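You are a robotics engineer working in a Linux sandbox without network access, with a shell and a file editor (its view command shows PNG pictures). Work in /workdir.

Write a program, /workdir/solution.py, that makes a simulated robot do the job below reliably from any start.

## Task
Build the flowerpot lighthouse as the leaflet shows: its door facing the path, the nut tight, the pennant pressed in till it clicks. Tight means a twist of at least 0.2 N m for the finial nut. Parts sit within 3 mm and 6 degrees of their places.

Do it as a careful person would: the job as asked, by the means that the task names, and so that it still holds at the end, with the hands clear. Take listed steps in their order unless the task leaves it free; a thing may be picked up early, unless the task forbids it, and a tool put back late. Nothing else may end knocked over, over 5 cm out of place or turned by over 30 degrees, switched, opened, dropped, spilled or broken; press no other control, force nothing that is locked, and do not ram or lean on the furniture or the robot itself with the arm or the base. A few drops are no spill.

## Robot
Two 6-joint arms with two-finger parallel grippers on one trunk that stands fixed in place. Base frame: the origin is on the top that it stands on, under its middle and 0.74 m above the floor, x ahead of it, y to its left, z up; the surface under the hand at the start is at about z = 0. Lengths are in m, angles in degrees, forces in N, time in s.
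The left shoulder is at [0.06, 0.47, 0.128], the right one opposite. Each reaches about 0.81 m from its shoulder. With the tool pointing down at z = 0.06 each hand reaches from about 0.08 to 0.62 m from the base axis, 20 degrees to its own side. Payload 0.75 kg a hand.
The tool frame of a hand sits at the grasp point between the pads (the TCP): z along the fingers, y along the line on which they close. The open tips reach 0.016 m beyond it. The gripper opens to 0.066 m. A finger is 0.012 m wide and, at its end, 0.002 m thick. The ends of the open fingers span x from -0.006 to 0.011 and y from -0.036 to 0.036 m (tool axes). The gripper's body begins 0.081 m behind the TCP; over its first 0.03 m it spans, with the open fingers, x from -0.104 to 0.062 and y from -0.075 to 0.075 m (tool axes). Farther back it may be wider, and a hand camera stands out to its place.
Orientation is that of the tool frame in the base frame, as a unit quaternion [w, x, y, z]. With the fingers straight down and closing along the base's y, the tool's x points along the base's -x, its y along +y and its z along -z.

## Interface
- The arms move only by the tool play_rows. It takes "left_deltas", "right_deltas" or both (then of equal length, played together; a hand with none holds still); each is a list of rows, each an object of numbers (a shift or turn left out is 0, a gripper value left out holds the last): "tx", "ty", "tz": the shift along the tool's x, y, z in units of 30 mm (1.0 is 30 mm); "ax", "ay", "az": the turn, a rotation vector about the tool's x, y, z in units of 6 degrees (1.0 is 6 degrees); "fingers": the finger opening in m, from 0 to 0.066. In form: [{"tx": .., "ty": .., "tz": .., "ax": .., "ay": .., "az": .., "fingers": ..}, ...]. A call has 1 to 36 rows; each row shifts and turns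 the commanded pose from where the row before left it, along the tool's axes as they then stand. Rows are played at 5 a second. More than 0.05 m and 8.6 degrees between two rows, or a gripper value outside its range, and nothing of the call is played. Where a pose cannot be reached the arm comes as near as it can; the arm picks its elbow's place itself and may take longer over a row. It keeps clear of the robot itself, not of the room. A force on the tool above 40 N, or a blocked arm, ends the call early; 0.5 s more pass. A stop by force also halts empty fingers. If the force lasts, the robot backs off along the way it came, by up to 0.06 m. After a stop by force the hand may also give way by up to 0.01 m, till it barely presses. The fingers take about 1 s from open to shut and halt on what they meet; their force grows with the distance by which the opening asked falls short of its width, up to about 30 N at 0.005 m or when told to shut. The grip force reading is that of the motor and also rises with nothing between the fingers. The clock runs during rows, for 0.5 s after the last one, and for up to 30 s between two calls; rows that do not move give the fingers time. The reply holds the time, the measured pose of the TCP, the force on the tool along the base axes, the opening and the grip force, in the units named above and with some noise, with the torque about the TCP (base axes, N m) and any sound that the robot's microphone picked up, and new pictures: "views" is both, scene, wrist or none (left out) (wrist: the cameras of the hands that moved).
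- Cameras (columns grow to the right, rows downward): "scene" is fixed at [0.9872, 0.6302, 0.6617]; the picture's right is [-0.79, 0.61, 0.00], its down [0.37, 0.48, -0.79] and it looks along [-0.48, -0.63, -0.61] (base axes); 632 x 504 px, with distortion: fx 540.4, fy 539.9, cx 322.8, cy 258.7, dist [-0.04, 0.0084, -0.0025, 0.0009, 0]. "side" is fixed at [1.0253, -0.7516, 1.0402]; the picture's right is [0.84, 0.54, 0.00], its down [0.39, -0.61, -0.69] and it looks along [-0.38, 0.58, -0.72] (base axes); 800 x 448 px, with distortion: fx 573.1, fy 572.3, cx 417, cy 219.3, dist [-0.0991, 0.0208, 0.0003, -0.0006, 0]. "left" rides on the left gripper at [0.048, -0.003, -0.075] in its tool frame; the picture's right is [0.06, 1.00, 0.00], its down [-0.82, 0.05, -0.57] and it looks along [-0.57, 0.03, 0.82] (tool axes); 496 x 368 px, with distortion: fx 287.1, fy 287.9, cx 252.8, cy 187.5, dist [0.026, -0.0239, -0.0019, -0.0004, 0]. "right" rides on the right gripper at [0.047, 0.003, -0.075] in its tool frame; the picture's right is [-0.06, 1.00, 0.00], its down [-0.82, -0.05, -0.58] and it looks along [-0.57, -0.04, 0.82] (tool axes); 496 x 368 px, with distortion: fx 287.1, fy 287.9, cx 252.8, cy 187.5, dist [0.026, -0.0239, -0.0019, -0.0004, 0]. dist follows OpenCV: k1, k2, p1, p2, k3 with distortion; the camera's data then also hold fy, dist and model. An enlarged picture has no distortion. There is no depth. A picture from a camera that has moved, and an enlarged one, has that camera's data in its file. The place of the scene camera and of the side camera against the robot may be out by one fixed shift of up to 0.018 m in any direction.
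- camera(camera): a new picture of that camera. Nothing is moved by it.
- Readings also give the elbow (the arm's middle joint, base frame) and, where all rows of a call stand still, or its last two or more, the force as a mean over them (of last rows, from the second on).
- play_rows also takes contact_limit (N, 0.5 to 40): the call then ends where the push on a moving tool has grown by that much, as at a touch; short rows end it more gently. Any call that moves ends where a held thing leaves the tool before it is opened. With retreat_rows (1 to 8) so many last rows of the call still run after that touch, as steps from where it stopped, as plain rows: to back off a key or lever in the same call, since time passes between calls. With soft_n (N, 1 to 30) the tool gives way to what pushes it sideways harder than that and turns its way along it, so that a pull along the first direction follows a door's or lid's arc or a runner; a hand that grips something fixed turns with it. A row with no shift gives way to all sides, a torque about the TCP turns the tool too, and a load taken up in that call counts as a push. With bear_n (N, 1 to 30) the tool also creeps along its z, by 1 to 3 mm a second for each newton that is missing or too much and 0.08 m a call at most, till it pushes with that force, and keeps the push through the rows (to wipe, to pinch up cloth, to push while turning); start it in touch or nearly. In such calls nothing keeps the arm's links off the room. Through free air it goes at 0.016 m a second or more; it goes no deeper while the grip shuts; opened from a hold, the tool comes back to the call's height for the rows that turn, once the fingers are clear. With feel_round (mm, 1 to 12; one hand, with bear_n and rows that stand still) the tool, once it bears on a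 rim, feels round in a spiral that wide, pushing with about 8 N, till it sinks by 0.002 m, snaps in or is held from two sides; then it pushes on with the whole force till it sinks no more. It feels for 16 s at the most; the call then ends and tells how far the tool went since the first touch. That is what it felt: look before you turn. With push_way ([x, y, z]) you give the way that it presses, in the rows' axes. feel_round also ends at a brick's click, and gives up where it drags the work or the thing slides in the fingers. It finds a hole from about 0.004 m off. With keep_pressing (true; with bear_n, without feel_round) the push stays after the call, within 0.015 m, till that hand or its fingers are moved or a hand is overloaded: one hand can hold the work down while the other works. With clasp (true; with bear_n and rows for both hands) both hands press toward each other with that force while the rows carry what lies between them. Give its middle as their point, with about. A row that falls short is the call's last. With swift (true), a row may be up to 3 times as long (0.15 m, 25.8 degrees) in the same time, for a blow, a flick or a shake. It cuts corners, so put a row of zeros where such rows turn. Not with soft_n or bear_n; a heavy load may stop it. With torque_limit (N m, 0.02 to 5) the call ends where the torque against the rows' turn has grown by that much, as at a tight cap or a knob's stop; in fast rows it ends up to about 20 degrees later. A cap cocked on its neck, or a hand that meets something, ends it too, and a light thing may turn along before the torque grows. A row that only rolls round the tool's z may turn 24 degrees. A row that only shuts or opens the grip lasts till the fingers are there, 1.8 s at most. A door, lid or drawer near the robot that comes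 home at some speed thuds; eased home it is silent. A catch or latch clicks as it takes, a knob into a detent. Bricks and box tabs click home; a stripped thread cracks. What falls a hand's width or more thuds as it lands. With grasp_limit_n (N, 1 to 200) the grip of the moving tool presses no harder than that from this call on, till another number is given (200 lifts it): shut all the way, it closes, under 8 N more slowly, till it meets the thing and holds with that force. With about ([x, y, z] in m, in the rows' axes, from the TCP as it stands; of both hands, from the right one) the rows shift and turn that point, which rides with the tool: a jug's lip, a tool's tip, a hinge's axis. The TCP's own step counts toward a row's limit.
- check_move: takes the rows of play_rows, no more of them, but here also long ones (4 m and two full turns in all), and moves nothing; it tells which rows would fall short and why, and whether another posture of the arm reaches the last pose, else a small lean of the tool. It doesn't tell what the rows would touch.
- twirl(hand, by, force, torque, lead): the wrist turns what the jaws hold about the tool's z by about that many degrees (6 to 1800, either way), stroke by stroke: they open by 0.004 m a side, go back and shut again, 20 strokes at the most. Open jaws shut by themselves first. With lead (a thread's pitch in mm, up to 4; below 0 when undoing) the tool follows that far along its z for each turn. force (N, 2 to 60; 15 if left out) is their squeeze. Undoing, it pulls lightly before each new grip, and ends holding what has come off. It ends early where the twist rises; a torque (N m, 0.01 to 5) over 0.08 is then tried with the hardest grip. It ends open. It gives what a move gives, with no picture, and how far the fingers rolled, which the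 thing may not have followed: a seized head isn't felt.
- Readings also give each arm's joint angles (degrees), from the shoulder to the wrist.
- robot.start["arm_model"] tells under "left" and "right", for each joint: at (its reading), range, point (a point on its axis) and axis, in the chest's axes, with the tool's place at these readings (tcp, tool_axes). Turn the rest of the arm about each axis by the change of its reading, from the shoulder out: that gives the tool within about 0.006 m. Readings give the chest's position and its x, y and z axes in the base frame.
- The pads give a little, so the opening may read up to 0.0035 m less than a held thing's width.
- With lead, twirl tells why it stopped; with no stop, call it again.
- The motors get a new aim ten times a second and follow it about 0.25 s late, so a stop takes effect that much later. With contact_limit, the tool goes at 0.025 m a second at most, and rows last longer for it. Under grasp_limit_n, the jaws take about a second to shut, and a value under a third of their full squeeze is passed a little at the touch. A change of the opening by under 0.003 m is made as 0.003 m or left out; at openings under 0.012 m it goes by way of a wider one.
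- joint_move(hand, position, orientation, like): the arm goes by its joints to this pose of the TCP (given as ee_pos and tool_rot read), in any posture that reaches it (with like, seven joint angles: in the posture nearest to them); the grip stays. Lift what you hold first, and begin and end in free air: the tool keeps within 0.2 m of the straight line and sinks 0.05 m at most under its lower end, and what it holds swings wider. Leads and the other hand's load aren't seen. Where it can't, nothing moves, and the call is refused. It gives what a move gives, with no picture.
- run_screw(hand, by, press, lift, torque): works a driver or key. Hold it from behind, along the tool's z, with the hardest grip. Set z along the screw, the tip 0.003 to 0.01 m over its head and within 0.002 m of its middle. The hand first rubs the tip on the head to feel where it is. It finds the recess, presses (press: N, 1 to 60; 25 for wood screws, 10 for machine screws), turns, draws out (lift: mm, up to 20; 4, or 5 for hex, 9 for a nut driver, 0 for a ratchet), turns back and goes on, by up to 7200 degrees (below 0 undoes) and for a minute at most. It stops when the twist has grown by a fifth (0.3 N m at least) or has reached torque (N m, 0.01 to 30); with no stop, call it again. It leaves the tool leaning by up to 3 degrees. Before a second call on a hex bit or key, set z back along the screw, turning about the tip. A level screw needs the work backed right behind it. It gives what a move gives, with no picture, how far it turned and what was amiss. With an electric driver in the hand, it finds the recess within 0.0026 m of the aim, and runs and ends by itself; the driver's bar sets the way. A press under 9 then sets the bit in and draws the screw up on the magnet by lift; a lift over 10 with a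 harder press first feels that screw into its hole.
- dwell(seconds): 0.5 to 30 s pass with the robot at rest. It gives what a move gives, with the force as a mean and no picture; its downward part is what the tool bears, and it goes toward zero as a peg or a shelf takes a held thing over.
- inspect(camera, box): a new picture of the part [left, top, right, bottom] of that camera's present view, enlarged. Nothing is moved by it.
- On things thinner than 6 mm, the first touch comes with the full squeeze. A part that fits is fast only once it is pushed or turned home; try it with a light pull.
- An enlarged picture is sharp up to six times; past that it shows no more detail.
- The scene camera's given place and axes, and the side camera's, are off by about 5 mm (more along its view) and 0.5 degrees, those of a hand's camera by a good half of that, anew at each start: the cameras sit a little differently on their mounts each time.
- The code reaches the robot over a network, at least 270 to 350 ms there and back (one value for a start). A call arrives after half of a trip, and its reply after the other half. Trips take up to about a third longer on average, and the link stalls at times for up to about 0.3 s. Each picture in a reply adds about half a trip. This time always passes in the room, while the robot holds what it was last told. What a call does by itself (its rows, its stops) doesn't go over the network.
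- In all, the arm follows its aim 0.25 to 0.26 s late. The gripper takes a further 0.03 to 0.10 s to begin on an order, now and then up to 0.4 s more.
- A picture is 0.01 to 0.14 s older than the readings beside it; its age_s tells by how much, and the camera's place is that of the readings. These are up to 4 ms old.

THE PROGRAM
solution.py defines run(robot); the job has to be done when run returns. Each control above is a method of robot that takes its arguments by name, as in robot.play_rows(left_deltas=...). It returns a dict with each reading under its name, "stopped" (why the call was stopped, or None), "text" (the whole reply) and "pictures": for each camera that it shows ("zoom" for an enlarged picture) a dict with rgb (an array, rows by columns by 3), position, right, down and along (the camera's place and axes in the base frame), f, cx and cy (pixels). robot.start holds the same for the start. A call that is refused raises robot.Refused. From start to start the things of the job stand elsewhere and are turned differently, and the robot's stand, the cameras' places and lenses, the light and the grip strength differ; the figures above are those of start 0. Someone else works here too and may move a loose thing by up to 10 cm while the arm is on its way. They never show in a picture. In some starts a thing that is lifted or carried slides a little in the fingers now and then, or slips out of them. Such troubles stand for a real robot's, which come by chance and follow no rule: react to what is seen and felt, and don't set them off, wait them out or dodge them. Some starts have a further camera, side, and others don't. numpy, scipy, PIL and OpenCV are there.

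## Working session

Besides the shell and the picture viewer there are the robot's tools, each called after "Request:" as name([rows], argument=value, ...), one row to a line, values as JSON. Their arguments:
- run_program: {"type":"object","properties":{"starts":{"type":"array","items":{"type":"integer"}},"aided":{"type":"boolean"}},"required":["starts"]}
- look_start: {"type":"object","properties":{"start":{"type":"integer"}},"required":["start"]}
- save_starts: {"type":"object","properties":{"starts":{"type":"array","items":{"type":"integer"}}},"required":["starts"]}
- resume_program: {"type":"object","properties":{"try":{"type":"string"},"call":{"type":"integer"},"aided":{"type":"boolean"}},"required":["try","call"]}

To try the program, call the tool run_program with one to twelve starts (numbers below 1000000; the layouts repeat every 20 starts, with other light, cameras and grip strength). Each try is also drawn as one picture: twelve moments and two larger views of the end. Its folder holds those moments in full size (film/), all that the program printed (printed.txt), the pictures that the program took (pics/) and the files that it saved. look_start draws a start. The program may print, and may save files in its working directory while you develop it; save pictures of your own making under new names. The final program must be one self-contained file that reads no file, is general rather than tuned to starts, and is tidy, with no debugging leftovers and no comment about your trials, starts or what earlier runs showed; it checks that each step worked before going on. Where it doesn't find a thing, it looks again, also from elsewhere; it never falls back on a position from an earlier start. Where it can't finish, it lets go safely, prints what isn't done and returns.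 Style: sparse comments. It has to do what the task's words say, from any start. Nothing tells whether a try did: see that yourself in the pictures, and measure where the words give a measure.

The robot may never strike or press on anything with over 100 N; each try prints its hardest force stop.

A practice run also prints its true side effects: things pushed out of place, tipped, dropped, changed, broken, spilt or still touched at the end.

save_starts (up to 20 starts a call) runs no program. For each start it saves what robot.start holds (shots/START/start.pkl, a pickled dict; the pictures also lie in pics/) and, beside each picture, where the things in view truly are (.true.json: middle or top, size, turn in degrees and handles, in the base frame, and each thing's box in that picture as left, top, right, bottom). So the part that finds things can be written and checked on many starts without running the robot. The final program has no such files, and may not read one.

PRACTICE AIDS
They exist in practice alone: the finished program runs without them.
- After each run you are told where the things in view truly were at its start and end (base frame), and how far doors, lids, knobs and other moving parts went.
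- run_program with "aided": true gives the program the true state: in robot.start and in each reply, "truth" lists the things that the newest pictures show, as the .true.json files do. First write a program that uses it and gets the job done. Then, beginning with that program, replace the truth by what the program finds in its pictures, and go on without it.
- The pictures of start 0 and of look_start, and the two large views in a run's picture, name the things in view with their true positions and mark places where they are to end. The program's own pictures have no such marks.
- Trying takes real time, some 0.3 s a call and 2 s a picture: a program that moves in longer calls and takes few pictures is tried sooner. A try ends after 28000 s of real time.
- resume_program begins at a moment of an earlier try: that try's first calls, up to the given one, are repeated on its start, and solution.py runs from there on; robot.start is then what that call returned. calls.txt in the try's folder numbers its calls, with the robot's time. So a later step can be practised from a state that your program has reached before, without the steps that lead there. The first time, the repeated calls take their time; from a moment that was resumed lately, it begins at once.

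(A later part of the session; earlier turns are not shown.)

```bash
cd /workdir && cat src/c_vision.py
```

```text
# ---------------------------------------------------------------- fitting shapes to pictures

PAINTS = {  # log brightness, red against blue, green against both; then their spreads
    "table": (5.1, -0.24, 0.02, 0.28, 0.16, 0.04), "wood": (5.1, 0.39, 0.11, 0.26, 0.11, 0.045),
    "green": (4.7, 0.19, 0.65, 0.3, 0.11, 0.08), "pine": (4.05, 0, 0.68, 0.3, 0.18, 0.17),
    "clay": (5.05, 0.62, -0.15, 0.25, 0.14, 0.07), "white": (5.1, 0.07, 0.02, 0.35, 0.11, 0.04),
    "red": (4.45, 1.02, -1, 0.38, 0.24, 0.25), "cream": (5.05, 0.3, 0.12, 0.38, 0.17, 0.045),
    "black": (4.0, 0.06, 0, 0.5, 0.16, 0.05), "yellow": (4.55, 1.4, 0.8, 0.41, 0.5, 0.35),
    "birch": (4.8, 0.29, 0.01, 0.36, 0.18, 0.05), "blue": (4.65, -0.82, -0.14, 0.28, 0.25, 0.07),
    "brass": (4.75, 0.8, 0.35, 0.48, 0.36, 0.16), "brown": (4.65, 0.53, 0.01, 0.35, 0.14, 0.05),
}
LAYER = {paint: 8 + k for k, paint in enumerate(PAINTS)}


@functools.cache
def likeness():
    """For every colour, at six bits a channel, how likely each paint is."""
    r, g, b = np.log(np.indices((64, 64, 64), np.float32).reshape(3, -1) * 4 + 11.5)
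    tone = np.c_[(r + g + b) / 3, r - b, 2 * g - r - b]
    odds = np.array([(1 + np.sum(((tone - p[:3]) / p[3:]) ** 2, 1) / 8) ** -5.5 / np.prod(p[3:]) ** 0.5
                     for p in np.float32(list(PAINTS.values()))])
    return (255 * np.sqrt(odds / (odds.max(0) + 0.02))).astype(np.uint8)


class Frame:
    """The pose of a camera, of a hand or, with a shape, of a thing; it rides along with its parent."""

    def __init__(self, at, shape=None, name="", parent=None):
        self.shape, self.name, self.parent = shape, name, parent
        self.pose = at

    @property
    def pose(self):
        return self.parent.pose @ self.local if self.parent else self.local

    @pose.setter
    def pose(self, at):
        self.local = inv(self.parent.pose) @ at if self.parent else np.array(at)

    @property
    def middle(self):
        return carry(self.pose, self.shape.middle) if self.shape else self.pose[:3, 3]

    def ride(self, parent):
        at, self.parent = self.pose, parent
        self.pose = at

    def lineage(self):
        return [self] + (self.parent.lineage() if self.parent else [])

    def distance(self, points):
        at = self.pose
        return self.shape.distance((points - at[:3, 3]) @ at[:3, :3])


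def covariance(sigma, axes=np.eye(3), lever=np.zeros(3)):
    """The covariance of a frame's nudge, from standard deviations along some axes at a point away from its origin."""
    T = np.block([[axes, np.cross(lever, axes.T).T], [np.zeros((3, 3)), axes]]) * sigma
    return T @ T.T


def camera_pose(picture):
    axes = np.c_[picture["right"], picture["down"], picture["along"]]
    return pose(Rotation.from_matrix(axes).as_matrix(), picture["position"])


class View:
    """An undistorted picture, its camera's frame and the things that are known to stand in the way."""

    def __init__(self, picture, camera, screens=()):
        self.camera, self.screens = camera, list(screens)
        self.f = np.array([picture["f"], picture.get("fy", picture["f"])])
        self.c = np.array([picture["cx"], picture["cy"]])
        self.rgb = np.ascontiguousarray(picture["rgb"])
        if picture.get("dist") is not None:
            K = np.array([[self.f[0], 0, self.c[0]], [0, self.f[1], self.c[1]], [0, 0, 1]])
            self.rgb = cv2.undistort(self.rgb, K, np.array(picture["dist"], float))
        self.size = np.array(self.rgb.shape[1::-1])
        self.cache = {}

    def frozen(self):
        """This view, no longer tied to the arms."""
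        self.screens = [Frame(screen.pose, screen.shape) for screen in self.screens]
        self.camera = Frame(self.camera.pose) if self.camera.parent else self.camera
        return self

    @property
    def eye(self):
        return self.camera.pose[:3, 3]

    def local(self, points):
        return (points - self.eye) @ self.camera.pose[:3, :3]

    def project(self, points):
        p = self.local(points)
        return p[..., :2] / np.maximum(p[..., 2:], 1e-3) * self.f + self.c

    def ray(self, pixel):
        return unit(self.camera.pose[:3, :3] @ np.r_[(pixel - self.c) / self.f, 1])

    def on_level(self, pixel, z):
        ray = self.ray(pixel)
        return self.eye + ray * (z - self.eye[2]) / ray[2]

    def shows(self, points, margin=3):
        u = self.project(points)
        return ((u > margin) & (u < self.size - 1 - margin)).all(-1) & (self.local(points)[..., 2] > 0.02)

    def pixel(self, point):
        """The width of a pixel at that point."""
        return max(self.local(point)[2], 0.04) / self.f[0]

    def tone(self):
        """Log brightness and two colour differences, so that an edge counts alike in light and shade."""
        if "tone" not in self.cache:
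            rgb = cv2.GaussianBlur(self.rgb.astype(np.float32), (0, 0), 0.8)
            rgb += 0.25 * rgb.mean() + 5
            mix = np.array([[0.3, 0.45, 0.25], [0.8, -0.8, 0], [0.35, 0.35, -0.7]], np.float32)
            self.cache["tone"] = cv2.transform(np.log(rgb, out=rgb), mix)
        return self.cache["tone"]

    def layers(self, level):
        """Edge strength in eight directions and the likeness to each paint, shrunk by 2 ** level."""
        if level not in self.cache:
            if level == 0:
                maps = np.empty((8 + len(PAINTS), *self.size[::-1]), np.uint8)
                for top in range(0, self.size[1], 128):
                    band, skip = slice(max(top - 3, 0), top + 131), min(top, 3)
                    maps[:, top:top + 128] = self.band_layers(band)[:, skip:skip + 128]
            else:
                maps = np.array([cv2.pyrDown(cv2.dilate(m, np.ones((3, 3))) if k < 8 else m)
                                 for k, m in enumerate(self.layers(level - 1))])
            self.cache[level] = maps
        return self.cache[level]

    def band_layers(self, band):
        gx, gy = (cv2.Sobel(self.tone()[band], cv2.CV_32F, *d, scale=1 / 8) for d in ((1, 0), (0, 1)))
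        xx, xy, yy = (cv2.transform(a * b, np.ones((1, 3))) for a, b in ((gx, gx), (gx, gy), (gy, gy)))
        power = xx + yy + 1e-9
        strength = 255 * power / (power + self.faint() ** 2)
        c2, s2 = (xx - yy) / power, 2 * xy / power
        edges = [(strength * np.maximum(c2 * float(np.cos(a)) + s2 * float(np.sin(a)), 0)).astype(np.uint8)
                 for a in np.arange(8) * np.pi / 4]
        colour = (cv2.GaussianBlur(self.rgb[band], (0, 0), 0.8) >> 2) @ np.array([4096, 64, 1], np.int32)
        return np.array(edges + [table[colour] for table in likeness()])

    def read(self, level, layer, x, y):
        maps = self.layers(level)
        x, y = ((u / 2 ** level + 0.5).astype(np.int32).clip(0, n - 1) for u, n in zip((x, y), maps.shape[:0:-1]))
        return maps[layer, y, x] / np.float32(255)

    def nearby(self, level, layer, points, radius):
        """The most that a layer shows round each point."""
        width = 2 * int(radius / self.pixel(points.mean(0)) / 2 ** level + 0.5) + 1
        most = cv2.dilate(self.layers(level)[layer], np.ones((width, width)))
        x, y = (self.project(points) / 2 ** level + 0.5).astype(int).clip(0, np.array(most.shape[::-1]) - 1).T
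        return most[y, x] / 255

    def faint(self):
        """The step in tone per pixel that just stands out from the grain."""
        if "faint" not in self.cache:
            grain = np.median(norm(np.diff(self.tone()[::4], axis=1), axis=2))
            self.cache["faint"] = float(0.012 + 2.5 * grain)
        return self.cache["faint"]

    def unhidden(self, points, things, own=None):
        keep = self.shows(points)
        for thing in list(things) + self.screens:
            k = np.flatnonzero(keep)
            ray, to = unit(points[k] - self.eye), thing.middle - self.eye
            k = k[to @ to - (ray @ to) ** 2 < thing.shape.size ** 2]
            if len(k):
                back = inv(thing.pose)
                depth = 0.3 * MM if thing is own else -0.2 * MM
                keep[k] = ~thing.shape.hides(carry(back, points[k]), carry(back, self.eye), depth)
        return keep

    def outline(self, thing, others=(), count=260):
        """Points on the visible edges of a thing, and the edges' normals in the picture."""
        if not self.shows(thing.middle, -thing.shape.size / self.pixel(thing.middle)):
            return np.zeros((0, 3)), np.zeros((0, 2))
        pitch = max(3 * self.pixel(thing.middle), thing.shape.size * 16 / count)
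        points, tangents = thing.shape.outline(carry(inv(thing.pose), self.eye), pitch)
        points, tangents = carry(thing.pose, points), tangents @ thing.pose[:3, :3].T
        keep = self.unhidden(points, [thing] + [o for o in others if o is not thing], thing)
        keep &= np.abs(np.sum(tangents * unit(points - self.eye), 1)) < 0.97
        points, tangents = points[keep], tangents[keep]
        along = unit(self.project(points + tangents * 1e-4) - self.project(points))
        return points, along[:, ::-1] * [1, -1]

    def painted(self, thing, others=(), count=60):
        """Points on the visible faces of a thing, and the layers of their paints."""
        points, normals, paints = thing.shape.skin(thing.shape.size / 8)
        points, normals = carry(thing.pose, points), normals @ thing.pose[:3, :3].T
        facing = np.sum(normals * unit(self.eye - points), 1) * np.isin(paints, list(PAINTS))
        k = np.flatnonzero(facing > np.arange(len(points)) * 0.618 % 1 * max(facing.clip(0).sum() / count, 1))
        k = k[self.unhidden(points[k], [thing] + [o for o in others if o is not thing], thing)]
        return points[k], np.array([LAYER[paint] for paint in paints[k]], int)

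    def cues(self, thing, others=(), count=120):
        """Points of a thing, and the layers that should be bright where they fall."""
        (edges, normals), (faces, paints) = self.outline(thing, others, count), self.painted(thing, others, count / 3)
        ways = np.round(np.arctan2(normals[:, 1], normals[:, 0]) * 8 / np.pi).astype(int) % 8
        return np.vstack([edges, faces]), np.r_[ways, paints]

    def find_edges(self, points, normals, reach):
        """For each point the offset in pixels of the likeliest edge along its normal, and how clear that is."""
        steps = np.arange(-np.ceil(reach) - 2, np.ceil(reach) + 3)
        line = self.project(points)[:, None] + normals[:, None] * steps[:, None]
        across = normals[:, None, ::-1] * [1.3, -1.3]
        tone = sum(cv2.remap(self.tone(), (line + k * across).astype(np.float32), None, cv2.INTER_LINEAR,
                             borderMode=cv2.BORDER_REPLICATE) for k in (-1, 0, 1)) / 3
        slope = norm(tone[:, 2:] - tone[:, :-2], axis=2) / 2
        before, mid, after, steps = slope[:, :-2], slope[:, 1:-1], slope[:, 2:], steps[2:-2]
        clear = mid ** 2 / (mid ** 2 + self.faint() ** 2) * ((mid >= before) & (mid > after))
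        best = np.arange(len(points)), np.argmax(clear * mid ** 0.25 * np.exp(-(steps / reach) ** 2), 1)
        fine = (after - before)[best] / (2 * (2 * mid - before - after)[best].clip(1e-6))
        return steps[best[1]] + fine.clip(-0.5, 0.5), clear[best]

    def pull(self, points, normals):
        """How fast each point moves along its normal in the picture as it moves in space."""
        p = self.local(points)
        n = normals * self.f / p[:, 2:]
        return np.c_[n, -np.sum(n * p[:, :2], 1) / p[:, 2]] @ self.camera.pose[:3, :3].T


def sway(frame, thing, view):
    """1 where moving the frame moves the thing in the view, -1 where it moves the camera, else 0."""
    return (frame in thing.lineage()) - (frame in view.camera.lineage())


def fit(things, views, free, others=(), reaches=(6, 4, 3, 2), means=None):
    """Moves the free frames (frame: spread or covariance of its prior) till the things lie on the views' edges."""
    slot = {frame: slice(6 * k, 6 * k + 6) for k, frame in enumerate(free)}
    means = {frame: frame.local for frame in free} | (means or {})
    prior = block_diag(*[inv(s if s.ndim == 2 else covariance(s)) for s in free.values()])
    for reach in reaches:
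        rows, offsets, weights = [np.zeros((0, len(prior)))], [[]], [[]]
        for view, thing in itertools.product(views, things):
            signs = {f: sway(f, thing, view) for f in free}
            if not any(signs.values()):
                continue
            points, normals = view.outline(thing, [*things, *others])
            if len(points) < 6:
                continue
            offset, clear = view.find_edges(points, normals, reach)
            pull, row = view.pull(points, normals), np.zeros((len(points), len(prior)))
            for frame, sign in signs.items():
                if sign:
                    row[:, slot[frame]] = sign * np.c_[pull, np.cross(points - frame.pose[:3, 3], pull)]
            noise = 0.5 + (0.15 * MM / view.pixel(thing.middle)) ** 2
            rows.append(row)
            offsets.append(offset)
            weights.append(clear / noise / (1 + len(points) / 60))
        J, offset, weight = np.vstack(rows), np.concatenate(offsets), np.concatenate(weights)
        home = np.concatenate([gap(f.pose, f.parent.pose @ means[f] if f.parent else means[f]) for f in free])
        step = np.zeros(len(prior))
        for scale in reach * np.array([1, 0.6, 0.4, 0.3]) + 0.3:
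            w = weight / (1 + ((offset - J @ step) / scale) ** 2) ** 2
            H = J.T @ (J * w[:, None]) + prior
            step = np.linalg.solve(H, J.T @ (w * offset) + prior @ home)
        for frame in sorted(free, key=lambda f: -len(f.lineage())):
            frame.pose = nudged(frame.pose, step[slot[frame]])
    doubt = inv(H)
    return {frame: doubt[s, s] for frame, s in slot.items()}


def match(things, views, others=()):
    """The share of some things' visible edges that the views bear out, and how many points of them were in view."""
    hits = [np.zeros(0)]
    for thing, view in itertools.product(things, views):
        points, normals = view.outline(thing, others)
        if len(points):
            offset, clear = view.find_edges(points, normals, 3)
            hits.append(clear * np.exp(-(offset / (1.2 + 0.25 * MM / view.pixel(thing.middle))) ** 2))
    hits = np.concatenate(hits)
    return hits.sum() / (len(hits) + 10), len(hits)


def borne_out(things, views, others=()):
    """Like the match, but what is hidden gets the benefit of the doubt."""
    share, count = match(things, views, others)
    return share + 5 / (count + 10)


def tint(thing, views, others=()):
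    """How well the colours of a thing's visible faces are borne out."""
    if thing.shape.clear:
        return 0.7
    seen = [np.array([0.5])]
    for view in views:
        points, layers = view.painted(thing, others)
        seen.append(view.read(0, layers, *view.project(points).T))
    return np.concatenate(seen).mean()


def find_door(pot, views, others):
    """Turns the large pot's pose to where its blue door is seen, or else can hide; tells whether it was seen."""
    ring = (rz(np.arange(360) * DEG) @ DOOR_MIDLINE.T).transpose(0, 2, 1).reshape(-1, 3)
    points, normals = carry(pot.pose, ring), unit(unit(ring * [1, 1, 0]) + 0.23 * UP) @ pot.pose[:3, :3].T
    votes, weight = np.zeros(len(ring)), np.full(len(ring), 0.1)
    for view in views:
        w = (np.sum(normals * unit(view.eye - points), 1) - 0.25).clip(0) * MM / view.pixel(pot.middle)
        w *= view.unhidden(points, [t for t in others if t is not pot])
        x, y = view.project(points).round().clip(0, view.size - 1).astype(int).T
        red, _, blue = np.log(view.rgb[y, x] + 10.0).T
        votes, weight = votes + w * np.clip((blue - red - 0.35) / 0.25, -1, 1), weight + w
    profile = votes.reshape(360, -1).sum(1) / weight.reshape(360, -1).sum(1)
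    apart = np.abs(wrap(np.subtract.outer(*[np.arange(360) * DEG] * 2)))
    score = np.clip((16.5 * DEG - apart) / (2 * DEG), 0, 1) @ profile / 31
    seen = score.max() > 0.35
    turn = np.argmax(score if seen else score + 0.1 * np.cos(apart) @ profile / 100 - 0.1 * apart[0]) * DEG
    say("   door", round(score.max(), 2), round(wrap(turn) / DEG))  # DEV
    pot.pose = pot.pose @ pose(rz(turn))
    return seen


def find_flag(pennant, views, others):
    """Turns the pennant's pose to where most of its flag's edges are seen."""
    start = pennant.pose

    def support(turn):
        pennant.pose = start @ pose(rz(turn))
        share, count = match([pennant], views, others)
        return (share - 0.3) * count

    turn = max(np.arange(-180, 180, 4) * DEG, key=support)
    pennant.pose = start @ pose(rz(turn))
    fit([pennant], views, {pennant: spread(0.2, 0.2) * [1, 1, 1, 1, 1, 20]}, others, (3, 2))
    say("   flag", round(turn / DEG), yaw_of(pennant.local) / DEG)  # DEV


def hunt(frame, things, views, sigma, others=(), tries=600):
    """A coarse random search for the pose of one frame, a thing's or a camera's."""
    centre, sets = frame.middle, []
    for view in views:
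        moving = [t for t in things if sway(frame, t, view)]
        found = [view.cues(t, [*things, *others]) for t in moving]
        if sum(len(p) for p, _ in found) > 5:
            points, layers = (np.concatenate(x) for x in zip(*found))
            k = RNG.permutation(len(points))[:300]
            pull = [view.pull(points[k], np.tile(axis, (len(k), 1))) for axis in np.eye(2)]
            J = np.array([np.c_[g, np.cross(points[k] - centre, g)] for g in pull]) * sway(frame, moving[0], view)
            sets.append((view, view.project(points[k]).T, (J * sigma).astype(np.float32), layers[k]))
    if not sets:
        return
    cloud = RNG.normal(size=(3 * tries, 6)).astype(np.float32)
    cloud[0], width = 0, 0.4
    while True:
        score, blur = -0.004 * np.sum(cloud ** 2, 1), 0
        for view, u, J, layers in sets:
            jitter = width * np.sqrt(np.mean(J ** 2) * 6)
            level, blur = int(np.clip(np.log2(jitter / 1.2), 0, 4)), max(blur, jitter)
            seen = view.read(level, layers, u[0] + cloud @ J[0].T, u[1] + cloud @ J[1].T)
            score += seen.sum(1) / sum(len(s[3]) for s in sets)
        best = cloud[np.argsort(-score)[:tries // 25]]
        if blur < 1.2:
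            break
        width *= 0.6
        cloud = np.vstack([best, best[RNG.integers(len(best), size=tries)]
                           + (RNG.normal(size=(tries, 6)) * width).astype(np.float32)])
    step = best[0] * sigma
    frame.pose = shifted(turned_about(frame.pose, rot(step[3:]), centre), step[:3])


def locate(frame, things, views, sigma, others=(), rounds=2, enough=0.75):
    """Searches for one frame's pose and fits it; keeps the best of some rounds and tells how well that matches."""
    start, best = frame.local, (-1, frame.local)
    for k in range(rounds + 1):
        frame.local = start
        if k:
            hunt(frame, things, views, sigma, others)
        fit(things, views, {frame: sigma * 1.5}, others, means={frame: start})
        scores, counts = np.array([match([t], [v for v in views if sway(frame, t, v)], [*things, *others])
                                   for t in things]).T
        best = max(best, (scores @ counts / (counts.sum() + 1e-9), frame.local), key=lambda b: b[0])
        if best[0] > enough:
            break
    frame.local = best[1]
    return best[0]


# ---------------------------------------------------------------- searching the table

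UPS = {  # the directions in a thing that can point up when it is at rest
    "hut": [UP, (1, 0, 0), (0, 1, 0), (-13, 0, -16), (1, 0, 3), (0, 1, 3)],
    "pennant": [UP] + [(-0.2, y, z) for y in (-1, 1) for z in (-0.3, 0, 0.3)],
} | dict.fromkeys(FIXTURES := ("base", "board", "leaflet", "rack"), [UP])
TWO_ENDED = ("spacer", "bead", "tube")
FLAT = np.array([1, 1, 0.02, 0.01, 0.01, 1])


def resting(name):
    tilts = np.array((0, 20, 90) if name in TWO_ENDED else (0, 20, 75, 105, 180)) * DEG
    for up in UPS.get(name, ry(tilts) @ UP):
        up = unit(np.array(up, float))
        count = 24 if name in UPS else 1 if abs(up[2]) > 0.99 else 8 if up[2] > 0.5 else 16
        yield from rz(np.arange(count) * 2 * np.pi / count) @ swing(up, UP)


def lowest(shape, R):
    """Where a shape's origin is when it rests, so turned, on a floor with its middle over the origin."""
    return -R @ shape.middle * [1, 1, 0] - UP * (shape.skin(shape.size / 8)[0] @ R[2]).min()


def flipped(thing):
    return thing.pose @ turned_about(np.eye(4), ry(np.pi), thing.shape.middle)


def floor_under(points, things):
    z = np.zeros(len(points))
    for thing in things:
        if thing.name in ("board", "rack", "base"):
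            low, high = thing.shape.solids[0].box
            local = carry(inv(thing.pose), points)[:, :2]
            z[((local > low[:2]) & (local < high[:2])).all(1)] = thing.pose[2, 3] + high[2]
    return z


def lay_flat(thing, others):
    """Sets a thing that seems to stand upright squarely on its floor; tells whether it did."""
    floor = floor_under(thing.middle[None], [t for t in others if t is not thing and thing.name != "board"])[0]
    if upright := tilt_of(thing.pose) < 5 * DEG and abs(thing.pose[2, 3] - floor) < 7 * MM:
        thing.pose = pose(rz(yaw_of(thing.pose)), (*thing.pose[:2, 3], floor))
    return upright


def quality(thing, views, others=()):
    edges, count = match([thing] + [t for t in others if t.parent is thing], views, others)
    return edges ** 0.6 * tint(thing, views, others) ** 0.4 * count / (count + 8)


def search(name, views, area, others=(), tries=8):
    """The likeliest poses of a thing that rests somewhere in an area, as (quality, frame), the best first."""
    shape = SHAPES[name]
    step, skin = max(shape.size / 10, 2.5 * MM), shape.skin(shape.size / 8)
    levels = [int(np.clip(np.log2(step / view.pixel(np.array([0.5, 0, 0]))) + 0.3, 0, 5)) for view in views]
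    spots = grid(*area, step)
    spots[:, 2] = floor_under(spots, others)
    middles = spots + UP * min(np.ptp(shape.box, axis=0).min() / 2, 0.02)
    solid = [t for t in others if t.name not in ("board", "rack")]
    seen = np.array([view.unhidden(middles, solid) for view in views])
    keep = seen.any(0)
    if not shape.clear:
        paints = [LAYER[p] for p in PAINTS if np.mean(skin[2] == p) > 0.08]
        near = [[view.nearby(level, paint, middles, radius) for paint in paints]
                for radius in (shape.size / 4, shape.size) for view, level in zip(views, levels)]
        inner, outer = np.reshape(near, (2, len(views), len(paints), -1)) > 0.55
        keep &= (inner.any(1) | ~seen).all(0) & (outer & seen[:, None]).any(0).all(0)
    for thing in solid:
        keep &= thing.distance(middles) > 3 * MM
    cells, hits = (spots[:, :2] // 0.12) @ [100, 1], []
    for cell, R in itertools.product(np.unique(cells[keep]), list(resting(name))):
        k = np.flatnonzero(keep & (cells == cell))
        offset = lowest(shape, R)
        sample, score = Frame(pose(R, spots[k].mean(0) + offset), shape), 0
        for view, level, visible in zip(views, levels, seen):
            points, layers = view.cues(sample, (), 70)
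            u = view.project(spots[k] + offset + R @ shape.middle)
            du = view.project(points) - view.project(sample.middle)
            share = view.read(level, layers, u[:, :1] + du[:, 0], u[:, 1:] + du[:, 1]).sum(1) / (len(du) + 3)
            score = score + np.where(visible[k], share, 0.45)
        hits.append((score.max(), pose(R, spots[k[score.argmax()]] + offset)))
    sigma, found, begun = spread(step / MM * 0.7, 8) * (FLAT if name in FIXTURES else 1), [], []
    for _, at in sorted(hits, key=lambda h: -h[0]):
        thing = Frame(at, shape, name)
        if sum(norm(thing.middle - middle) < shape.size * 0.7 for middle in begun) < tries / 2:
            begun.append(thing.middle)
            hunt(thing, [thing], views, sigma, others, 300)
            fit([thing], views, {thing: sigma}, others)
            if name in TWO_ENDED and thing.pose[2, 2] < 0:
                thing.pose = flipped(thing)
            found.append((quality(thing, views, others), thing))
            if len(found) == tries:
                break
    return sorted(found, key=lambda f: -f[0])
```

```bash
cd /workdir && grep TRIAL runs/041_start7/log.txt | cut -c1-220; tail -3 runs/041_start7/printed.txt | cut -c1-300
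```

```text
[866 1738s] TRIAL 0 [ 0.4 -0.1 14.9] [2.5] [-0.3] 
[879 1764s] TRIAL 1 [-0.6  0.8 15.9] [9.1 8.6 8.1 3.6] [0.7 2.1 2.4 1.1] 
[889 1782s] TRIAL 2 [ 0.4 -0.9 15.8] [7.3 2.2] [0.  0.5] 
[897 1798s] TRIAL 3 [ 0.4  0.6 15.7] [4.6 1.6] [-1.1 -0.3] 
[914 1828s] TRIAL 4 [-0.7 -0.1 13.7] [8.9 1.4] [ 1.1 -1.1] 
[921 1842s] TRIAL 5 [ 1.  -0.7 16.7] [8.5 2.3] [ 1.5 -0.6] 
[931 1860s] TRIAL 6 [ 0.2  0.9 15.7] [4.7 2.3] [-0.3 -1.2] 
[940 1877s] TRIAL 7 [-0.6 -0.5 14.7] [4.4 2.4] [-0.8 -0.4] 
[954 1903s] TRIAL 8 [ 1.1 -0.4 14.4] [5.2 2.7] [ 0.8 -0.6] 
[969 1933s] TRIAL 9 [-1.2  0.6 15.5] [8.8 8.8 9.  8.3 7.9] [0.3 0.5 1.7 1.4 1.1] 
[979 1952s] TRIAL 10 [-0.1 -1.6 15.2] [9.2 7.5 3.2] [ 1.1 -0.2 -1.2] 
[988 1969s] TRIAL 11 [ 1.2  0.8 15.2] [5.  3.8] [-0.4  0.1] 
[1005 2000s] TRIAL 12 [-1.4  0.1 14.1] [8.4 2.7] [ 2.3 -0.2] 
[1015 2021s] TRIAL 13 [ 0.8 -1.4 15.5] [9.4 8.8 8.7 9.  8.9] [2.3 1.8 1.4 0.9 0.4] 
[1030 2048s] TRIAL 14 [ 0.2  1.2 15.9] [8.6 3. ] [3.4 0.1] 
[1044 2074s] TRIAL 15 [-0.6 -0.7 15.4] [8.8 2. ] [ 3.3 -1.1] 
cpu 31.415322645999996
```

```bash
cd /workdir && cat src/d_arm.py src/e_room.py
```

```text
# ---------------------------------------------------------------- the arms

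LIMITS = np.array([[-170, -100, 24, -168, -100, -168], [170, 67, 170, 168, 121, 168]]) * DEG
LINK_MASS = (0, 0.8, 0.79, 0.32, 0.41, 0.75)
LINK_MIDDLE = np.array([(0, 0, 0), (20, 0, 200), (0, 0, 105), (0, 0, 50), (0, 0, 47), (-20, 0, -90)]) * MM
UPPER_ARM, WIDE = np.array([0.05955, 0, 0.3]), 0.066


class Chain:
    """An arm's joints, with the small errors that calibration finds."""

    def __init__(self, sign, errors=np.zeros(12)):
        self.sign, self.offsets = sign, errors[:6]
        self.root = nudged(pose(p=(0.06, -sign * 0.47, 0.128)), errors[6:12])

    def links(self, q):
        q, s = q + self.offsets, self.sign
        steps = (pose(rz(s * q[0])), pose(ry(q[1])), pose(ry(q[2]), UPPER_ARM), pose(rz(s * q[3]), 0.2 * UP),
                 pose(ry(q[4]), 0.1 * UP), pose(rz(s * q[5]), 0.2 * UP))
        return list(itertools.accumulate(steps, np.matmul, initial=self.root))[1:]

    def tool(self, q):
        return self.links(q)[-1]

    def jacobian(self, q):
        links = self.links(q)
        axes = np.array([M[:3, k] * (self.sign if k == 2 else 1) for M, k in zip(links, (2, 1, 1, 2, 1, 2))])
        return np.c_[np.cross(axes, links[-1][:3, 3] - np.array(links)[:, :3, 3]), axes].T

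    def weight(self, q):
        """The torque of the arm's own weight on each joint."""
        links, axes = self.links(q), self.jacobian(q)[3:].T
        middles = np.array([carry(M, c) for M, c in zip(links, LINK_MIDDLE)])
        return np.array([np.cross(LINK_MASS[j:] @ (middles[j:] - links[j][:3, 3]), -9.81 * UP) @ axes[j]
                         for j in range(6)])

    def solve(self, M):
        """The joint angles for one tool pose or many, with the forearm rolled least; NaN where out of reach."""
        M = inv(self.root) @ M
        x, y, z = np.moveaxis(M[..., :3, 3] - 0.2 * M[..., :3, 2], -1, 0)
        upper, crook, span = 0.30585, 0.19595, np.clip(np.sqrt(x * x + y * y + z * z), 0.05, 0.6058)
        waist = np.arctan2(y, x)
        elbow = np.arccos((span ** 2 - upper ** 2 - 0.09) / (0.6 * upper)) + crook
        shoulder = (np.arctan2(np.hypot(x, y), z) - crook
                    - np.arccos((span ** 2 + upper ** 2 - 0.09) / (2 * span * upper)))
        W = ry(-shoulder - elbow) @ rz(-waist) @ M[..., :3, :3]
        roll, twist = np.arctan2(W[..., 1, 2], W[..., 0, 2]), np.arctan2(W[..., 2, 1], -W[..., 2, 0])
        bend, s = np.arccos(W[..., 2, 2].clip(-1, 1)), self.sign
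        q = wrap(np.stack([np.stack([s * waist, shoulder, elbow, s * (roll + k * np.pi), bend * (1 - 2 * k),
                                     s * (twist + k * np.pi)], -1) for k in (0, 1)]) - self.offsets)
        cost = np.where(((q > LIMITS[0]) & (q < LIMITS[1])).all(-1), np.abs(q[..., 3]) - 0.5 * np.sign(q[..., 4]), 9)
        return np.where(cost.min(0)[..., None] < 9, np.where((cost[0] < cost[1])[..., None], *q), np.nan)

    def refine(self, M, q, rounds=3):
        """Joint angles near q for a tool pose; at a straight wrist the place is kept rather than the turn."""
        w = 1 / spread(1, 1)
        for _ in range(rounds):
            J = self.jacobian(q) * w[:, None]
            q = q + np.linalg.solve(J.T @ J + 20 * np.eye(6), J.T @ (gap(self.tool(q), M) * w))
        return q


def leaning(point, heading, lean):
    """A tool pose with the fingers closing level, leaning from straight down toward a heading."""
    return pose(rz(heading) @ ry(np.pi - lean), point)


def eased(length):
    """Shares of a move from row to row, for a move that is so many full rows long."""
    n = int(length + min(length, 2)) + 1
    speed = np.minimum(np.minimum(np.arange(n) + 1, n - np.arange(n)), 3)
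    return np.cumsum(speed) / speed.sum()


SAG = np.array([0, 0.13, 0.11, 0.6, 0.35, 0]) * DEG
SLACK = np.array([0.25, 0.55, 0.45, 0.15, 0.1, 0.25]) * DEG
STIFFNESS = np.array([100, 250, 215, 62, 150, 50])
ERROR_SPREAD = np.r_[[2 * DEG] * 6, spread(8, 0.5), spread(4, 0.6)]


class Link:
    """The robot's controls, with a record of what its microphone has picked up."""

    def __init__(self, robot):
        self.robot, self.start, self.heard, self.arms = robot, robot.start, "", []

    def call(self, control, **arguments):
        try:
            reply = getattr(self.robot, control)(**arguments)
        except self.robot.Refused as refusal:
            raise Trouble(f"{control} was refused: {refusal}") from None
        self.heard += str(reply.get("heard", ""))
        return reply


class Arm:
    """One arm with its soft joints, its camera and what it holds."""

    def __init__(self, link, name):
        self.link, self.name, self.sign = link, name, 1 if name == "right" else -1
        self.nominal, self.chain = Chain(self.sign), Chain(self.sign)
        self.errors, self.bias, self.push, self.sightings = np.zeros(18), np.zeros(6), np.zeros(3), []
        self.hand, self.held = Frame(np.eye(4), PALM, "hand"), None
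        self.fingers = {side: Frame(np.eye(4), shape, "finger", self.hand) for side, shape in FINGERS.items()}
        self.links = {k: Frame(np.eye(4), shape, "arm") for k, shape in LINKS.items()}
        self.body = [self.hand, *self.fingers.values(), *self.links.values()]
        self.shoulder = self.nominal.root[:3, 3]
        self.note(link.start)
        self.aim, self.adrift = self.q + self.droop(self.q), False
        self.camera = Frame(camera_pose(link.start["pictures"][name]), parent=self.hand)
        self.mount, self.mount_seen = self.camera.local, None

    def note(self, reply):
        q = np.delete(reply[self.name + "_joint angles"], 2) * DEG
        J = self.nominal.jacobian(q)[:3]
        miss = reply[self.name + "_ee_pos"] - self.nominal.tool(q)[:3, 3]
        self.q = q + J.T @ np.linalg.solve(J @ J.T + 0.02 * np.eye(3), miss)
        self.opening, self.force, self.moment = (np.array(reply[f"{self.name}_{reading}"])[()]
                                                 for reading in ("opening", "ft_force", "moment"))
        self.arrange(self.q, self.opening)

    def arrange(self, q, opening):
        links = self.chain.links(q)
        self.hand.local = links[-1]
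        for k, link in self.links.items():
            link.local = links[k]
        for side, finger in self.fingers.items():
            finger.local = pose(p=(0, side * opening / 2, 0))

    def bearing(self, point):
        return np.arctan2(point[1] - self.shoulder[1], point[0] - self.shoulder[0])

    def reach(self, M):
        return norm((M[:3, 3] - self.shoulder)[:2])

    def solve(self, M):
        q = self.chain.solve(M)
        return None if np.isnan(q[0]) else q

    # ------------------------------------------------------------ moving

    def droop(self, q):
        return self.bias - SAG * self.nominal.weight(q) + self.push @ self.nominal.jacobian(q)[:3] / STIFFNESS

    def play(self, aims, fingers=None, **limits):
        for k in range(0, len(aims), 36):
            tools, rows = [self.nominal.tool(aim) for aim in (self.aim, *aims[k:k + 36])], []
            for step in inv(tools[:-1]) @ tools[1:]:
                step = np.r_[step[:3, 3] / 0.03, rotvec(step[:3, :3]) / (6 * DEG)]
                rows.append(dict(zip(("tx", "ty", "tz", "ax", "ay", "az"), step.tolist())))
            if fingers is not None:
                rows[0]["fingers"] = float(np.clip(fingers, 0, WIDE))
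            reply = self.link.call("play_rows", **{self.name + "_deltas": rows}, **limits)
            self.aim = aims[k:k + 36][-1]
            self.note(reply)
            if reply["stopped"]:
                for arm in self.link.arms:  # a stop sets both arms' commands to where they are
                    arm.note(reply)
                    arm.aim, arm.push, arm.adrift = arm.q, np.zeros(3), True
                self.play([self.q + self.droop(self.q)])
                raise Trouble(f"the {self.name} arm stopped: {reply['stopped']}")
            if "out of reach" in reply["text"]:  # the command was altered; the motors' torques tell how
                torques = np.r_[self.force, self.moment] @ self.nominal.jacobian(self.q)
                self.aim, self.adrift = self.q - SAG * self.nominal.weight(self.q) - torques / STIFFNESS, True

    def anchor(self):
        """Sets the commanded pose outright, so that no error gathers in it from row to row."""
        if self.adrift:
            self.bias = np.zeros(6)
            self.aim, self.adrift = self.q + self.droop(self.q), False
        M = self.nominal.tool(self.aim)
        self.note(self.link.call("joint_move", hand=self.name, position=M[:3, 3].tolist(),
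                                 orientation=np.roll(Rotation.from_matrix(M[:3, :3]).as_quat(), 1).tolist(),
                                 like=np.insert(self.aim / DEG, 2, 0).tolist()))

    def follow(self, path, fingers=None, learn=0.6, **limits):
        """Plays joint angles, leading each joint by its sag and friction; in free air it learns what that lacks."""
        way, aims = np.zeros(6), []
        for before, q in zip([self.q, *path], path):
            way = np.clip(way + (q - before) / (0.05 * DEG), -1, 1)
            aims.append(q + self.droop(q) + SLACK * way)
        self.play(aims + [aims[-1]] * 2 + [aims[-1] - 0.7 * SLACK * way], fingers, **limits)
        miss = self.chain.refine(self.chain.tool(path[-1]), self.q, 1) - self.q
        JOINTS(self, aims[-1], way, path[-1], learn)  # DEV
        self.bias = np.clip(self.bias + learn * np.abs(way) * miss, -1.5 * DEG, 1.5 * DEG)

    def straight(self, goal, pace):
        start, q, path = self.hand.pose, self.q, []
        d = gap(start, goal)
        for t in eased(max(norm(d[:3]) / pace, norm(d[3:]) / (5 * DEG))):
            path.append(q := self.chain.refine(nudged(start, d * t), q))
        return path

    def slide(self, goal, pace=12 * MM, **how):
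        self.follow(self.straight(goal, pace), **how)

    def lower(self, goal):
        """Comes down till what is held rests at its goal."""
        for beyond in (3 * MM, 5 * MM, 8 * MM):
            self.slide(shifted(goal, -UP * beyond), 3 * MM, learn=0)
            if self.hand.pose[2, 3] < goal[2, 3] + 1.5 * MM:
                break

    def swivel(self, M, axis, angle, sink=0, **how):
        """Turns the hand from a pose about an upright axis."""
        q, path = self.q, []
        for t in eased(abs(angle) / (4 * DEG)):
            path.append(q := self.chain.refine(shifted(turned_about(M, rz(angle * t), axis), -UP * sink * t), q))
        self.follow(path, **how)

    def sweep(self, a, b, pace=30 * MM):
        tools = [self.chain.tool(a + (b - a) * t) for t in np.linspace(0, 1, 7)]
        steps = np.array([gap(A, B) for A, B in zip(tools, tools[1:])]) * 6
        rows = max(norm(steps[:, :3], axis=1).max() / pace, norm(steps[:, 3:], axis=1).max() / (6 * DEG),
                   np.abs(b - a).max() / (8 * DEG))
        return [a + (b - a) * t for t in eased(rows)]

    def settle(self, goal, across=0.7 * MM, height=1.5 * MM, turn=1.2 * DEG, point=None, tries=7):
        """Corrects the tool till a point on it is that near its goal; the wrist, which rubs least, does the fine work."""
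        point = np.zeros(3) if point is None else carry(inv(self.hand.pose), point)
        limit = np.r_[across, across, height, [turn] * 3]
        for _ in range(tries):
            at = self.hand.pose
            miss = np.r_[carry(goal, point) - carry(at, point), gap(at, goal)[3:]] / limit
            if max(norm(miss[:2]), abs(miss[2]), norm(miss[3:])) < 1:
                return True
            J = self.chain.jacobian(self.q)
            J[:3] += np.cross(J[3:].T, at[:3, :3] @ point).T
            J /= limit[:, None]
            for joints in ([3, 4], [0, 3, 4, 5], [0, 2, 3, 4, 5], [0, 1, 2, 3, 4, 5]):
                step, part = np.zeros(6), J[:, joints]
                step[joints] = np.linalg.solve(part.T @ part + 30 * np.eye(len(joints)), part.T @ miss)
                if norm(miss - J @ step) < 0.65:
                    break
            self.follow([self.q + step * t for t in eased(norm(miss * limit) / 0.02)])
        return False

    def bear(self, force):
        """Changes the force with which the tool presses on what it rests on, without moving on."""
        steps, aim = eased(norm(force - self.push) / 2), self.aim
        change = (force - self.push) @ self.nominal.jacobian(self.q)[:3] / STIFFNESS
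        self.push = force
        self.play([aim + change * t for t in steps] + [aim + change] * 2)

    def grip(self, opening, force=None):
        self.play([self.aim] * (1 if opening else 3), opening, **({"grasp_limit_n": force} if force else {}))

    # ------------------------------------------------------------ seeing

    def view(self, others=()):
        picture = self.link.call("camera", camera=self.name)["pictures"][self.name]
        return View(picture, self.camera, [*self.fingers.values(), *others])

    def calibrate(self):
        """Fits the errors of the joints, the stand and the camera's mount to where the camera was found to be."""
        for _ in range(4):
            chain, mount = Chain(self.sign, self.errors), nudged(self.mount, self.errors[12:])
            terms = []
            if self.mount_seen:
                terms.append((np.eye(6, 18, 12), gap(mount, self.mount_seen[0]), self.mount_seen[1]))
            for q, seen, doubt in self.sightings:
                tool = chain.tool(q)
                eye = tool @ mount
                J = np.hstack([chain.jacobian(q), np.eye(6), block_diag(tool[:3, :3], tool[:3, :3])])
                J[:3, :6] += np.cross(J[3:, :6].T, eye[:3, 3] - tool[:3, 3]).T
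                J[:3, 9:12] = np.cross(np.eye(3), eye[:3, 3] - self.shoulder).T
                terms.append((J, gap(eye, seen), doubt + covariance(spread(0.4, 0.1))))
            H, pull = np.diag(ERROR_SPREAD ** -2), -self.errors * ERROR_SPREAD ** -2
            for J, miss, doubt in terms:
                W = inv(doubt)
                W /= 1 + miss @ W @ miss / 30
                H, pull = H + J.T @ W @ J, pull + J.T @ W @ miss
            self.errors = self.errors + np.linalg.solve(H, pull)
        self.chain, self.camera.local = Chain(self.sign, self.errors), nudged(self.mount, self.errors[12:])
        self.arrange(self.q, self.opening)

    def sighted(self, doubt):
        """Holds for now to where the pictures put the hand, and learns from that if its doubt is given."""
        hand, eye = self.hand.pose, self.camera.pose
        if doubt is not None:
            T = np.eye(6)
            T[:3, 3:] = np.cross(np.eye(3), eye[:3, 3] - hand[:3, 3]).T
            self.sightings.append((self.q, eye, T @ doubt @ T.T))
            self.calibrate()
        self.chain.root = hand @ inv(self.chain.tool(self.q)) @ self.chain.root
        self.arrange(self.q, self.opening)

    def find_fingers(self):
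        """Fits the camera's mount to the fingers in its picture, open and nearly shut."""
        if len(self.sightings) > 2:
            return
        fingers, axes = list(self.fingers.values()), block_diag(*[self.hand.pose[:3, :3]] * 2)
        self.camera.local, doubt = self.mount_seen or (self.mount, covariance(ERROR_SPREAD[12:]))
        doubt = axes @ doubt @ axes.T
        for opening in (WIDE, 0.024):
            self.grip(opening)
            view, start = self.view(), self.camera.local
            score = locate(self.camera, fingers, [view], np.sqrt(np.diag(doubt)) + spread(0.5, 0.1), rounds=3)
            doubt = fit(fingers, [view], {self.camera: doubt}, (), (3, 2), {self.camera: start})[self.camera]
            LOG(None, "fingers", self, [view], fingers, score, gap(self.mount, self.camera.local))  # DEV
        self.mount_seen = self.camera.local, axes.T @ doubt @ axes
        self.calibrate()


# ---------------------------------------------------------------- the room

LEVER = np.array([0.6, 0.6, 0.45, 0.2, 0.25, 0.1])
WARY = {"hand": 15 * MM, "finger": 15 * MM, "arm": 20 * MM, "leaflet": 10 * MM, "board": -1.2 * MM}


def patch(link, points, margin):
    middle = (points.min(0) + points.max(0)) / 2
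    return link, points, margin, middle, (norm(points - middle, axis=1) + margin).max()


@functools.cache
def arm_patches(opening):
    """Groups of points on the arm: their link, how far each is to stay from things, and a ball round them."""
    patches = [patch(k, shape.skin(20 * MM)[0], 10 * MM) for k, shape in LINKS.items()]
    points = np.vstack([PALM.skin(9 * MM)[0], *(solid.corners for solid in PALM.solids)])
    patches += [patch(5, points[pick], 3 * MM) for pick in (points[:, 2] < -0.15, (points[:, 2] >= -0.15)
                & (points[:, 0] < -0.03), (points[:, 2] >= -0.15) & (points[:, 0] >= -0.03))]
    for side, shape in FINGERS.items():
        points = np.vstack([shape.skin(4 * MM)[0], shape.solids[0].corners])
        patches.append(patch(5, points + (0, side * opening / 2, 0), np.maximum(-points[:, 2] * 0.035, 0)))
    return patches


class Obstacles:
    """The table and some things as they stand now."""

    def __init__(self, things):
        self.shapes, self.back = [t.shape for t in things], inv(np.array([t.pose for t in things]))
        self.boxes, self.wary = np.array([s.box for s in self.shapes]), [WARY.get(t.name, 0) for t in things]

    def clearance(self, arm, q, opening, load=None, plenty=12 * MM, too_little=-1):
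        """How far the arm and its load stay from everything; exact only between too little and plenty."""
        links, patches = arm.chain.links(q), arm_patches(round(opening, 3))
        if load is not None:
            patches = [*patches, patch(5, carry(load.local, load.shape.skin(6 * MM)[0]), 0)]
        middles, radii = np.array([carry(links[p[0]], p[3]) for p in patches]), np.array([p[4] for p in patches])
        least = plenty
        for i in np.flatnonzero(middles[:, 2] - radii < plenty):
            link, points, margin = patches[i][:3]
            least = min(least, (points @ links[link][2, :3] + links[link][2, 3] - margin).min() - WARY["board"])
        local = middles @ self.back[:, :3, :3].transpose(0, 2, 1) + self.back[:, None, :3, 3]
        bound = norm(local - local.clip(self.boxes[:, :1], self.boxes[:, 1:]), axis=2) - radii - np.c_[self.wary]
        for k, i in zip(*np.unravel_index(np.argsort(bound, None), bound.shape)):
            if bound[k, i] > least or least < too_little:
                break
            link, points, margin = patches[i][:3]
            points, margin = carry(self.back[k] @ links[link], points), np.broadcast_to(margin, len(points))
            near = norm(points - points.clip(*self.boxes[k]), axis=1) < max(least, 0) + margin + self.wary[k] + MM
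            if near.any():
                least = min(least, (self.shapes[k].distance(points[near]) - margin[near]).min() - self.wary[k])
        return least


class Room:
    """The fixed cameras, the things on the table and both arms."""

    def __init__(self, robot):
        self.link, self.things, self.lost, self.doubted = Link(robot), [], [], None
        self.arms = self.link.arms = [Arm(self.link, name) for name in ("left", "right")]
        self.lenses = {name: robot.start["pictures"][name] for name in ("scene", "side")
                       if name in robot.start["pictures"]}
        self.cameras = {name: Frame(camera_pose(lens)) for name, lens in self.lenses.items()}

    def named(self, *names):
        return [thing for thing in self.things if thing.name in names]

    @property
    def base(self):
        return next(thing for thing in self.things + self.lost if thing.name == "base")

    @property
    def landmarks(self):
        return [t for t in self.things if t.name not in ("leaflet", "clutter", "tube")]

    def bodies(self, but=None):
        return [frame for arm in self.arms if arm is not but for frame in arm.body]

    # ------------------------------------------------------------ seeing

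    def pixels(self, name, points):
        """Where points lie in a fixed camera's own picture, and how far away they are."""
        lens, p = self.lenses[name], carry(inv(self.cameras[name].pose), points)
        u = p[..., :2] / p[..., 2:]
        bulge = 1 + lens["dist"][0] * np.sum(u * u, -1, keepdims=True)
        return u * bulge * lens["f"] + (lens["cx"], lens["cy"]), p[..., 2]

    def enlarge(self, name, centre, share):
        size = np.array(self.lenses[name]["rgb"].shape[1::-1])
        half = size * share / 2
        centre = np.clip(centre, half, size - half)
        box = np.r_[centre - half, centre + half].round().astype(int).tolist()
        return self.link.call("inspect", camera=name, box=box)["pictures"]["zoom"]

    def zoom(self, name, point, radius):
        lens, (centre, distance) = self.lenses[name], self.pixels(name, point)
        share = np.clip(2 * radius / distance * lens["f"] / len(lens["rgb"]), 1 / 6, 1)
        return View(self.enlarge(name, centre, share), self.cameras[name], self.bodies())

    def panorama(self, name):
        """The whole work area, stitched from enlarged pictures."""
        whole = View(self.link.call("camera", camera=name)["pictures"][name], self.cameras[name])
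        area = grid((0.22, 0.74), (-0.52, 0.53), 0.02)
        u, distance = self.pixels(name, np.vstack([area, area + UP * 0.06]))
        u = u[((u > 0) & (u < whole.size)).all(1)]
        scale = np.clip(np.median(distance) / whole.f[0] / (0.6 * MM), 2, 5)
        low, span = u.min(0), np.ptp(u, axis=0)
        count = np.ceil(span * scale / whole.size / 0.95).astype(int)
        f, c = whole.f[0] * scale, (whole.c - low + 15) * scale

        def pasted(rgb, own_f, own_c):
            shape = ((span + 30) * scale).astype(int).tolist()
            return cv2.warpAffine(rgb, np.c_[np.diag(f / own_f), c - f / own_f * own_c], shape)

        rgb = pasted(whole.rgb, whole.f, whole.c)
        for k in np.ndindex(*count):
            centre = low + (np.array(k) + 0.5) / count * span
            if (np.abs(u - centre) < span / count / 2).all(1).sum() > 8:
                tile = View(self.enlarge(name, centre, 1 / scale), None)
                new = pasted(np.dstack([tile.rgb, np.full(tile.size[::-1], 255, np.uint8)]), tile.f, tile.c)
                inside = new[..., 3] == 255
                gain = np.median((rgb[inside][::9, 1] + 1.0) / (new[inside][::9, 1] + 1.0))
                rgb[inside] = np.minimum(new[inside][:, :3] * gain, 255)
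        return View({"rgb": rgb, "f": f, "cx": c[0], "cy": c[1]}, self.cameras[name], self.bodies())

    def watch(self, point, radius=0.05):
        return [self.zoom(name, point, radius) for name in self.cameras]

    def family(self, thing):
        return [t for t in self.things if thing in t.lineage()]

    def observe(self, arm, point, loose, radius=0.06):
        """Fits the hand and some things (thing: spread) to fresh pictures of a point, and gives the pictures."""
        views = self.watch(point, radius) + [arm.view()]
        seen = [*{*loose, *self.landmarks}, *arm.fingers.values()]
        means, best = {frame: frame.local for frame in (arm.hand, *loose)}, (-1,)
        for scale in (1, 3, 7):
            for thing, sigma in loose.items():
                own = views[-1:] if thing is arm.held else views[:-1] if scale < 5 else views
                locate(thing, self.family(thing), own, sigma * scale, self.things, enough=0.68)
            locate(arm.hand, seen, views, spread(2, 0.7), self.things, 1, 0.6)
            free = {arm.hand: spread(2, 0.7)} | {thing: sigma * scale for thing, sigma in loose.items()}
            doubt = fit(seen, views, free, self.things, (4, 3, 2), means)[arm.hand]
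            scores = {thing: borne_out(self.family(thing), views, self.things) for thing in loose}
            if min(scores.values()) > best[0]:
                best = min(scores.values()), scores, doubt, {frame: frame.local for frame in means}
            for frame in means:
                frame.local = means[frame]
            if best[0] > 0.55:
                break
        least, scores, doubt, poses = best
        for frame in poses if least > 0.42 else ():
            frame.local = poses[frame]
        LOG(self, "observe%d" % scale, arm, views, loose, scores, gap(means[arm.hand], arm.hand.local))  # DEV
        if least <= 0.42:
            self.doubted = min(scores, key=scores.get)
            raise Trouble(f"the {self.doubted.name} is not where it should be")
        arm.sighted(doubt)
        return views

    # ------------------------------------------------------------ keeping clear

    def obstacles(self, arm, skip=(), other_arm=True):
        others = self.things + self.bodies(arm) * other_arm
        return Obstacles([thing for thing in others if thing not in skip and thing is not arm.held])

    def route(self, arm, goal, opening, margin):
        """Postures that lead to the goal along clear straight lines in the joints."""
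        obstacles = self.obstacles(arm)
        ends = [(arm.chain.tool(q), obstacles.clearance(arm, q, opening, arm.held, margin + 2 * MM))
                for q in (arm.q, goal)]

        def clear(q):
            M = arm.chain.tool(q)
            need = min(margin, *(c - 2 * MM + 0.15 * norm(gap(M, E)[:3]) for E, c in ends))
            return obstacles.clearance(arm, q, opening, arm.held, need + MM, need) > need

        def open_way(i, j):
            if (i, j) not in known:
                steps = arm.sweep(nodes[i], nodes[j], 18 * MM)
                known[i, j] = all(clear(steps[k]) for k in RNG.permutation(len(steps)))
            return known[i, j]

        nodes, known = [arm.q, goal], {}
        for batch in range(6):
            for _ in range(12 * bool(batch)):
                M = arm.chain.tool(arm.q + (goal - arm.q) * RNG.choice([0, 1, RNG.random()]))
                back = unit((arm.shoulder - M[:3, 3]) * [1, 1, 0])
                M = shifted(M, UP * RNG.uniform(0.03, max(0.33 - M[2, 3], 0.08)) + back * RNG.uniform(0, 0.04 * batch)
                            + RNG.normal(size=3) * 0.01 * batch)
                if (q := arm.solve(M)) is not None and clear(q):
                    nodes.append(q)
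            ways = [(0, *via, 1) for n in range(3) for via in itertools.permutations(range(2, len(nodes)), n)]
            ways.sort(key=lambda w: sum(0.15 + norm((nodes[i] - nodes[j]) * LEVER) for i, j in zip(w, w[1:])))
            for way in ways:
                legs = list(zip(way, way[1:]))
                if all(known.get(leg, True) for leg in legs) and all(open_way(*leg) for leg in legs):
                    return [nodes[i] for i in way]
        raise Trouble(f"no clear way for the {arm.name} arm")

    def travel(self, arm, goal, opening=None, margin=0.025):
        if goal is None:
            raise Trouble(f"the {arm.name} arm does not reach")
        arm.chain = Chain(arm.sign, arm.errors)
        way = self.route(arm, goal, max(arm.opening, opening or 0), margin)
        arm.follow([q for a, b in zip(way, way[1:]) for q in arm.sweep(a, b) + [b]], opening)

    def park(self, arm):
        goal = arm.solve(leaning(arm.shoulder * [1, 1, 0] + [0.27, 0, 0.25], 0, 10 * DEG))
        if np.abs(goal - arm.q).max() > 5 * DEG:
            self.travel(arm, goal)
        if arm.adrift:
            arm.anchor()

    def make_way(self, arm):
        self.park(self.arms[arm is self.arms[0]])
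```

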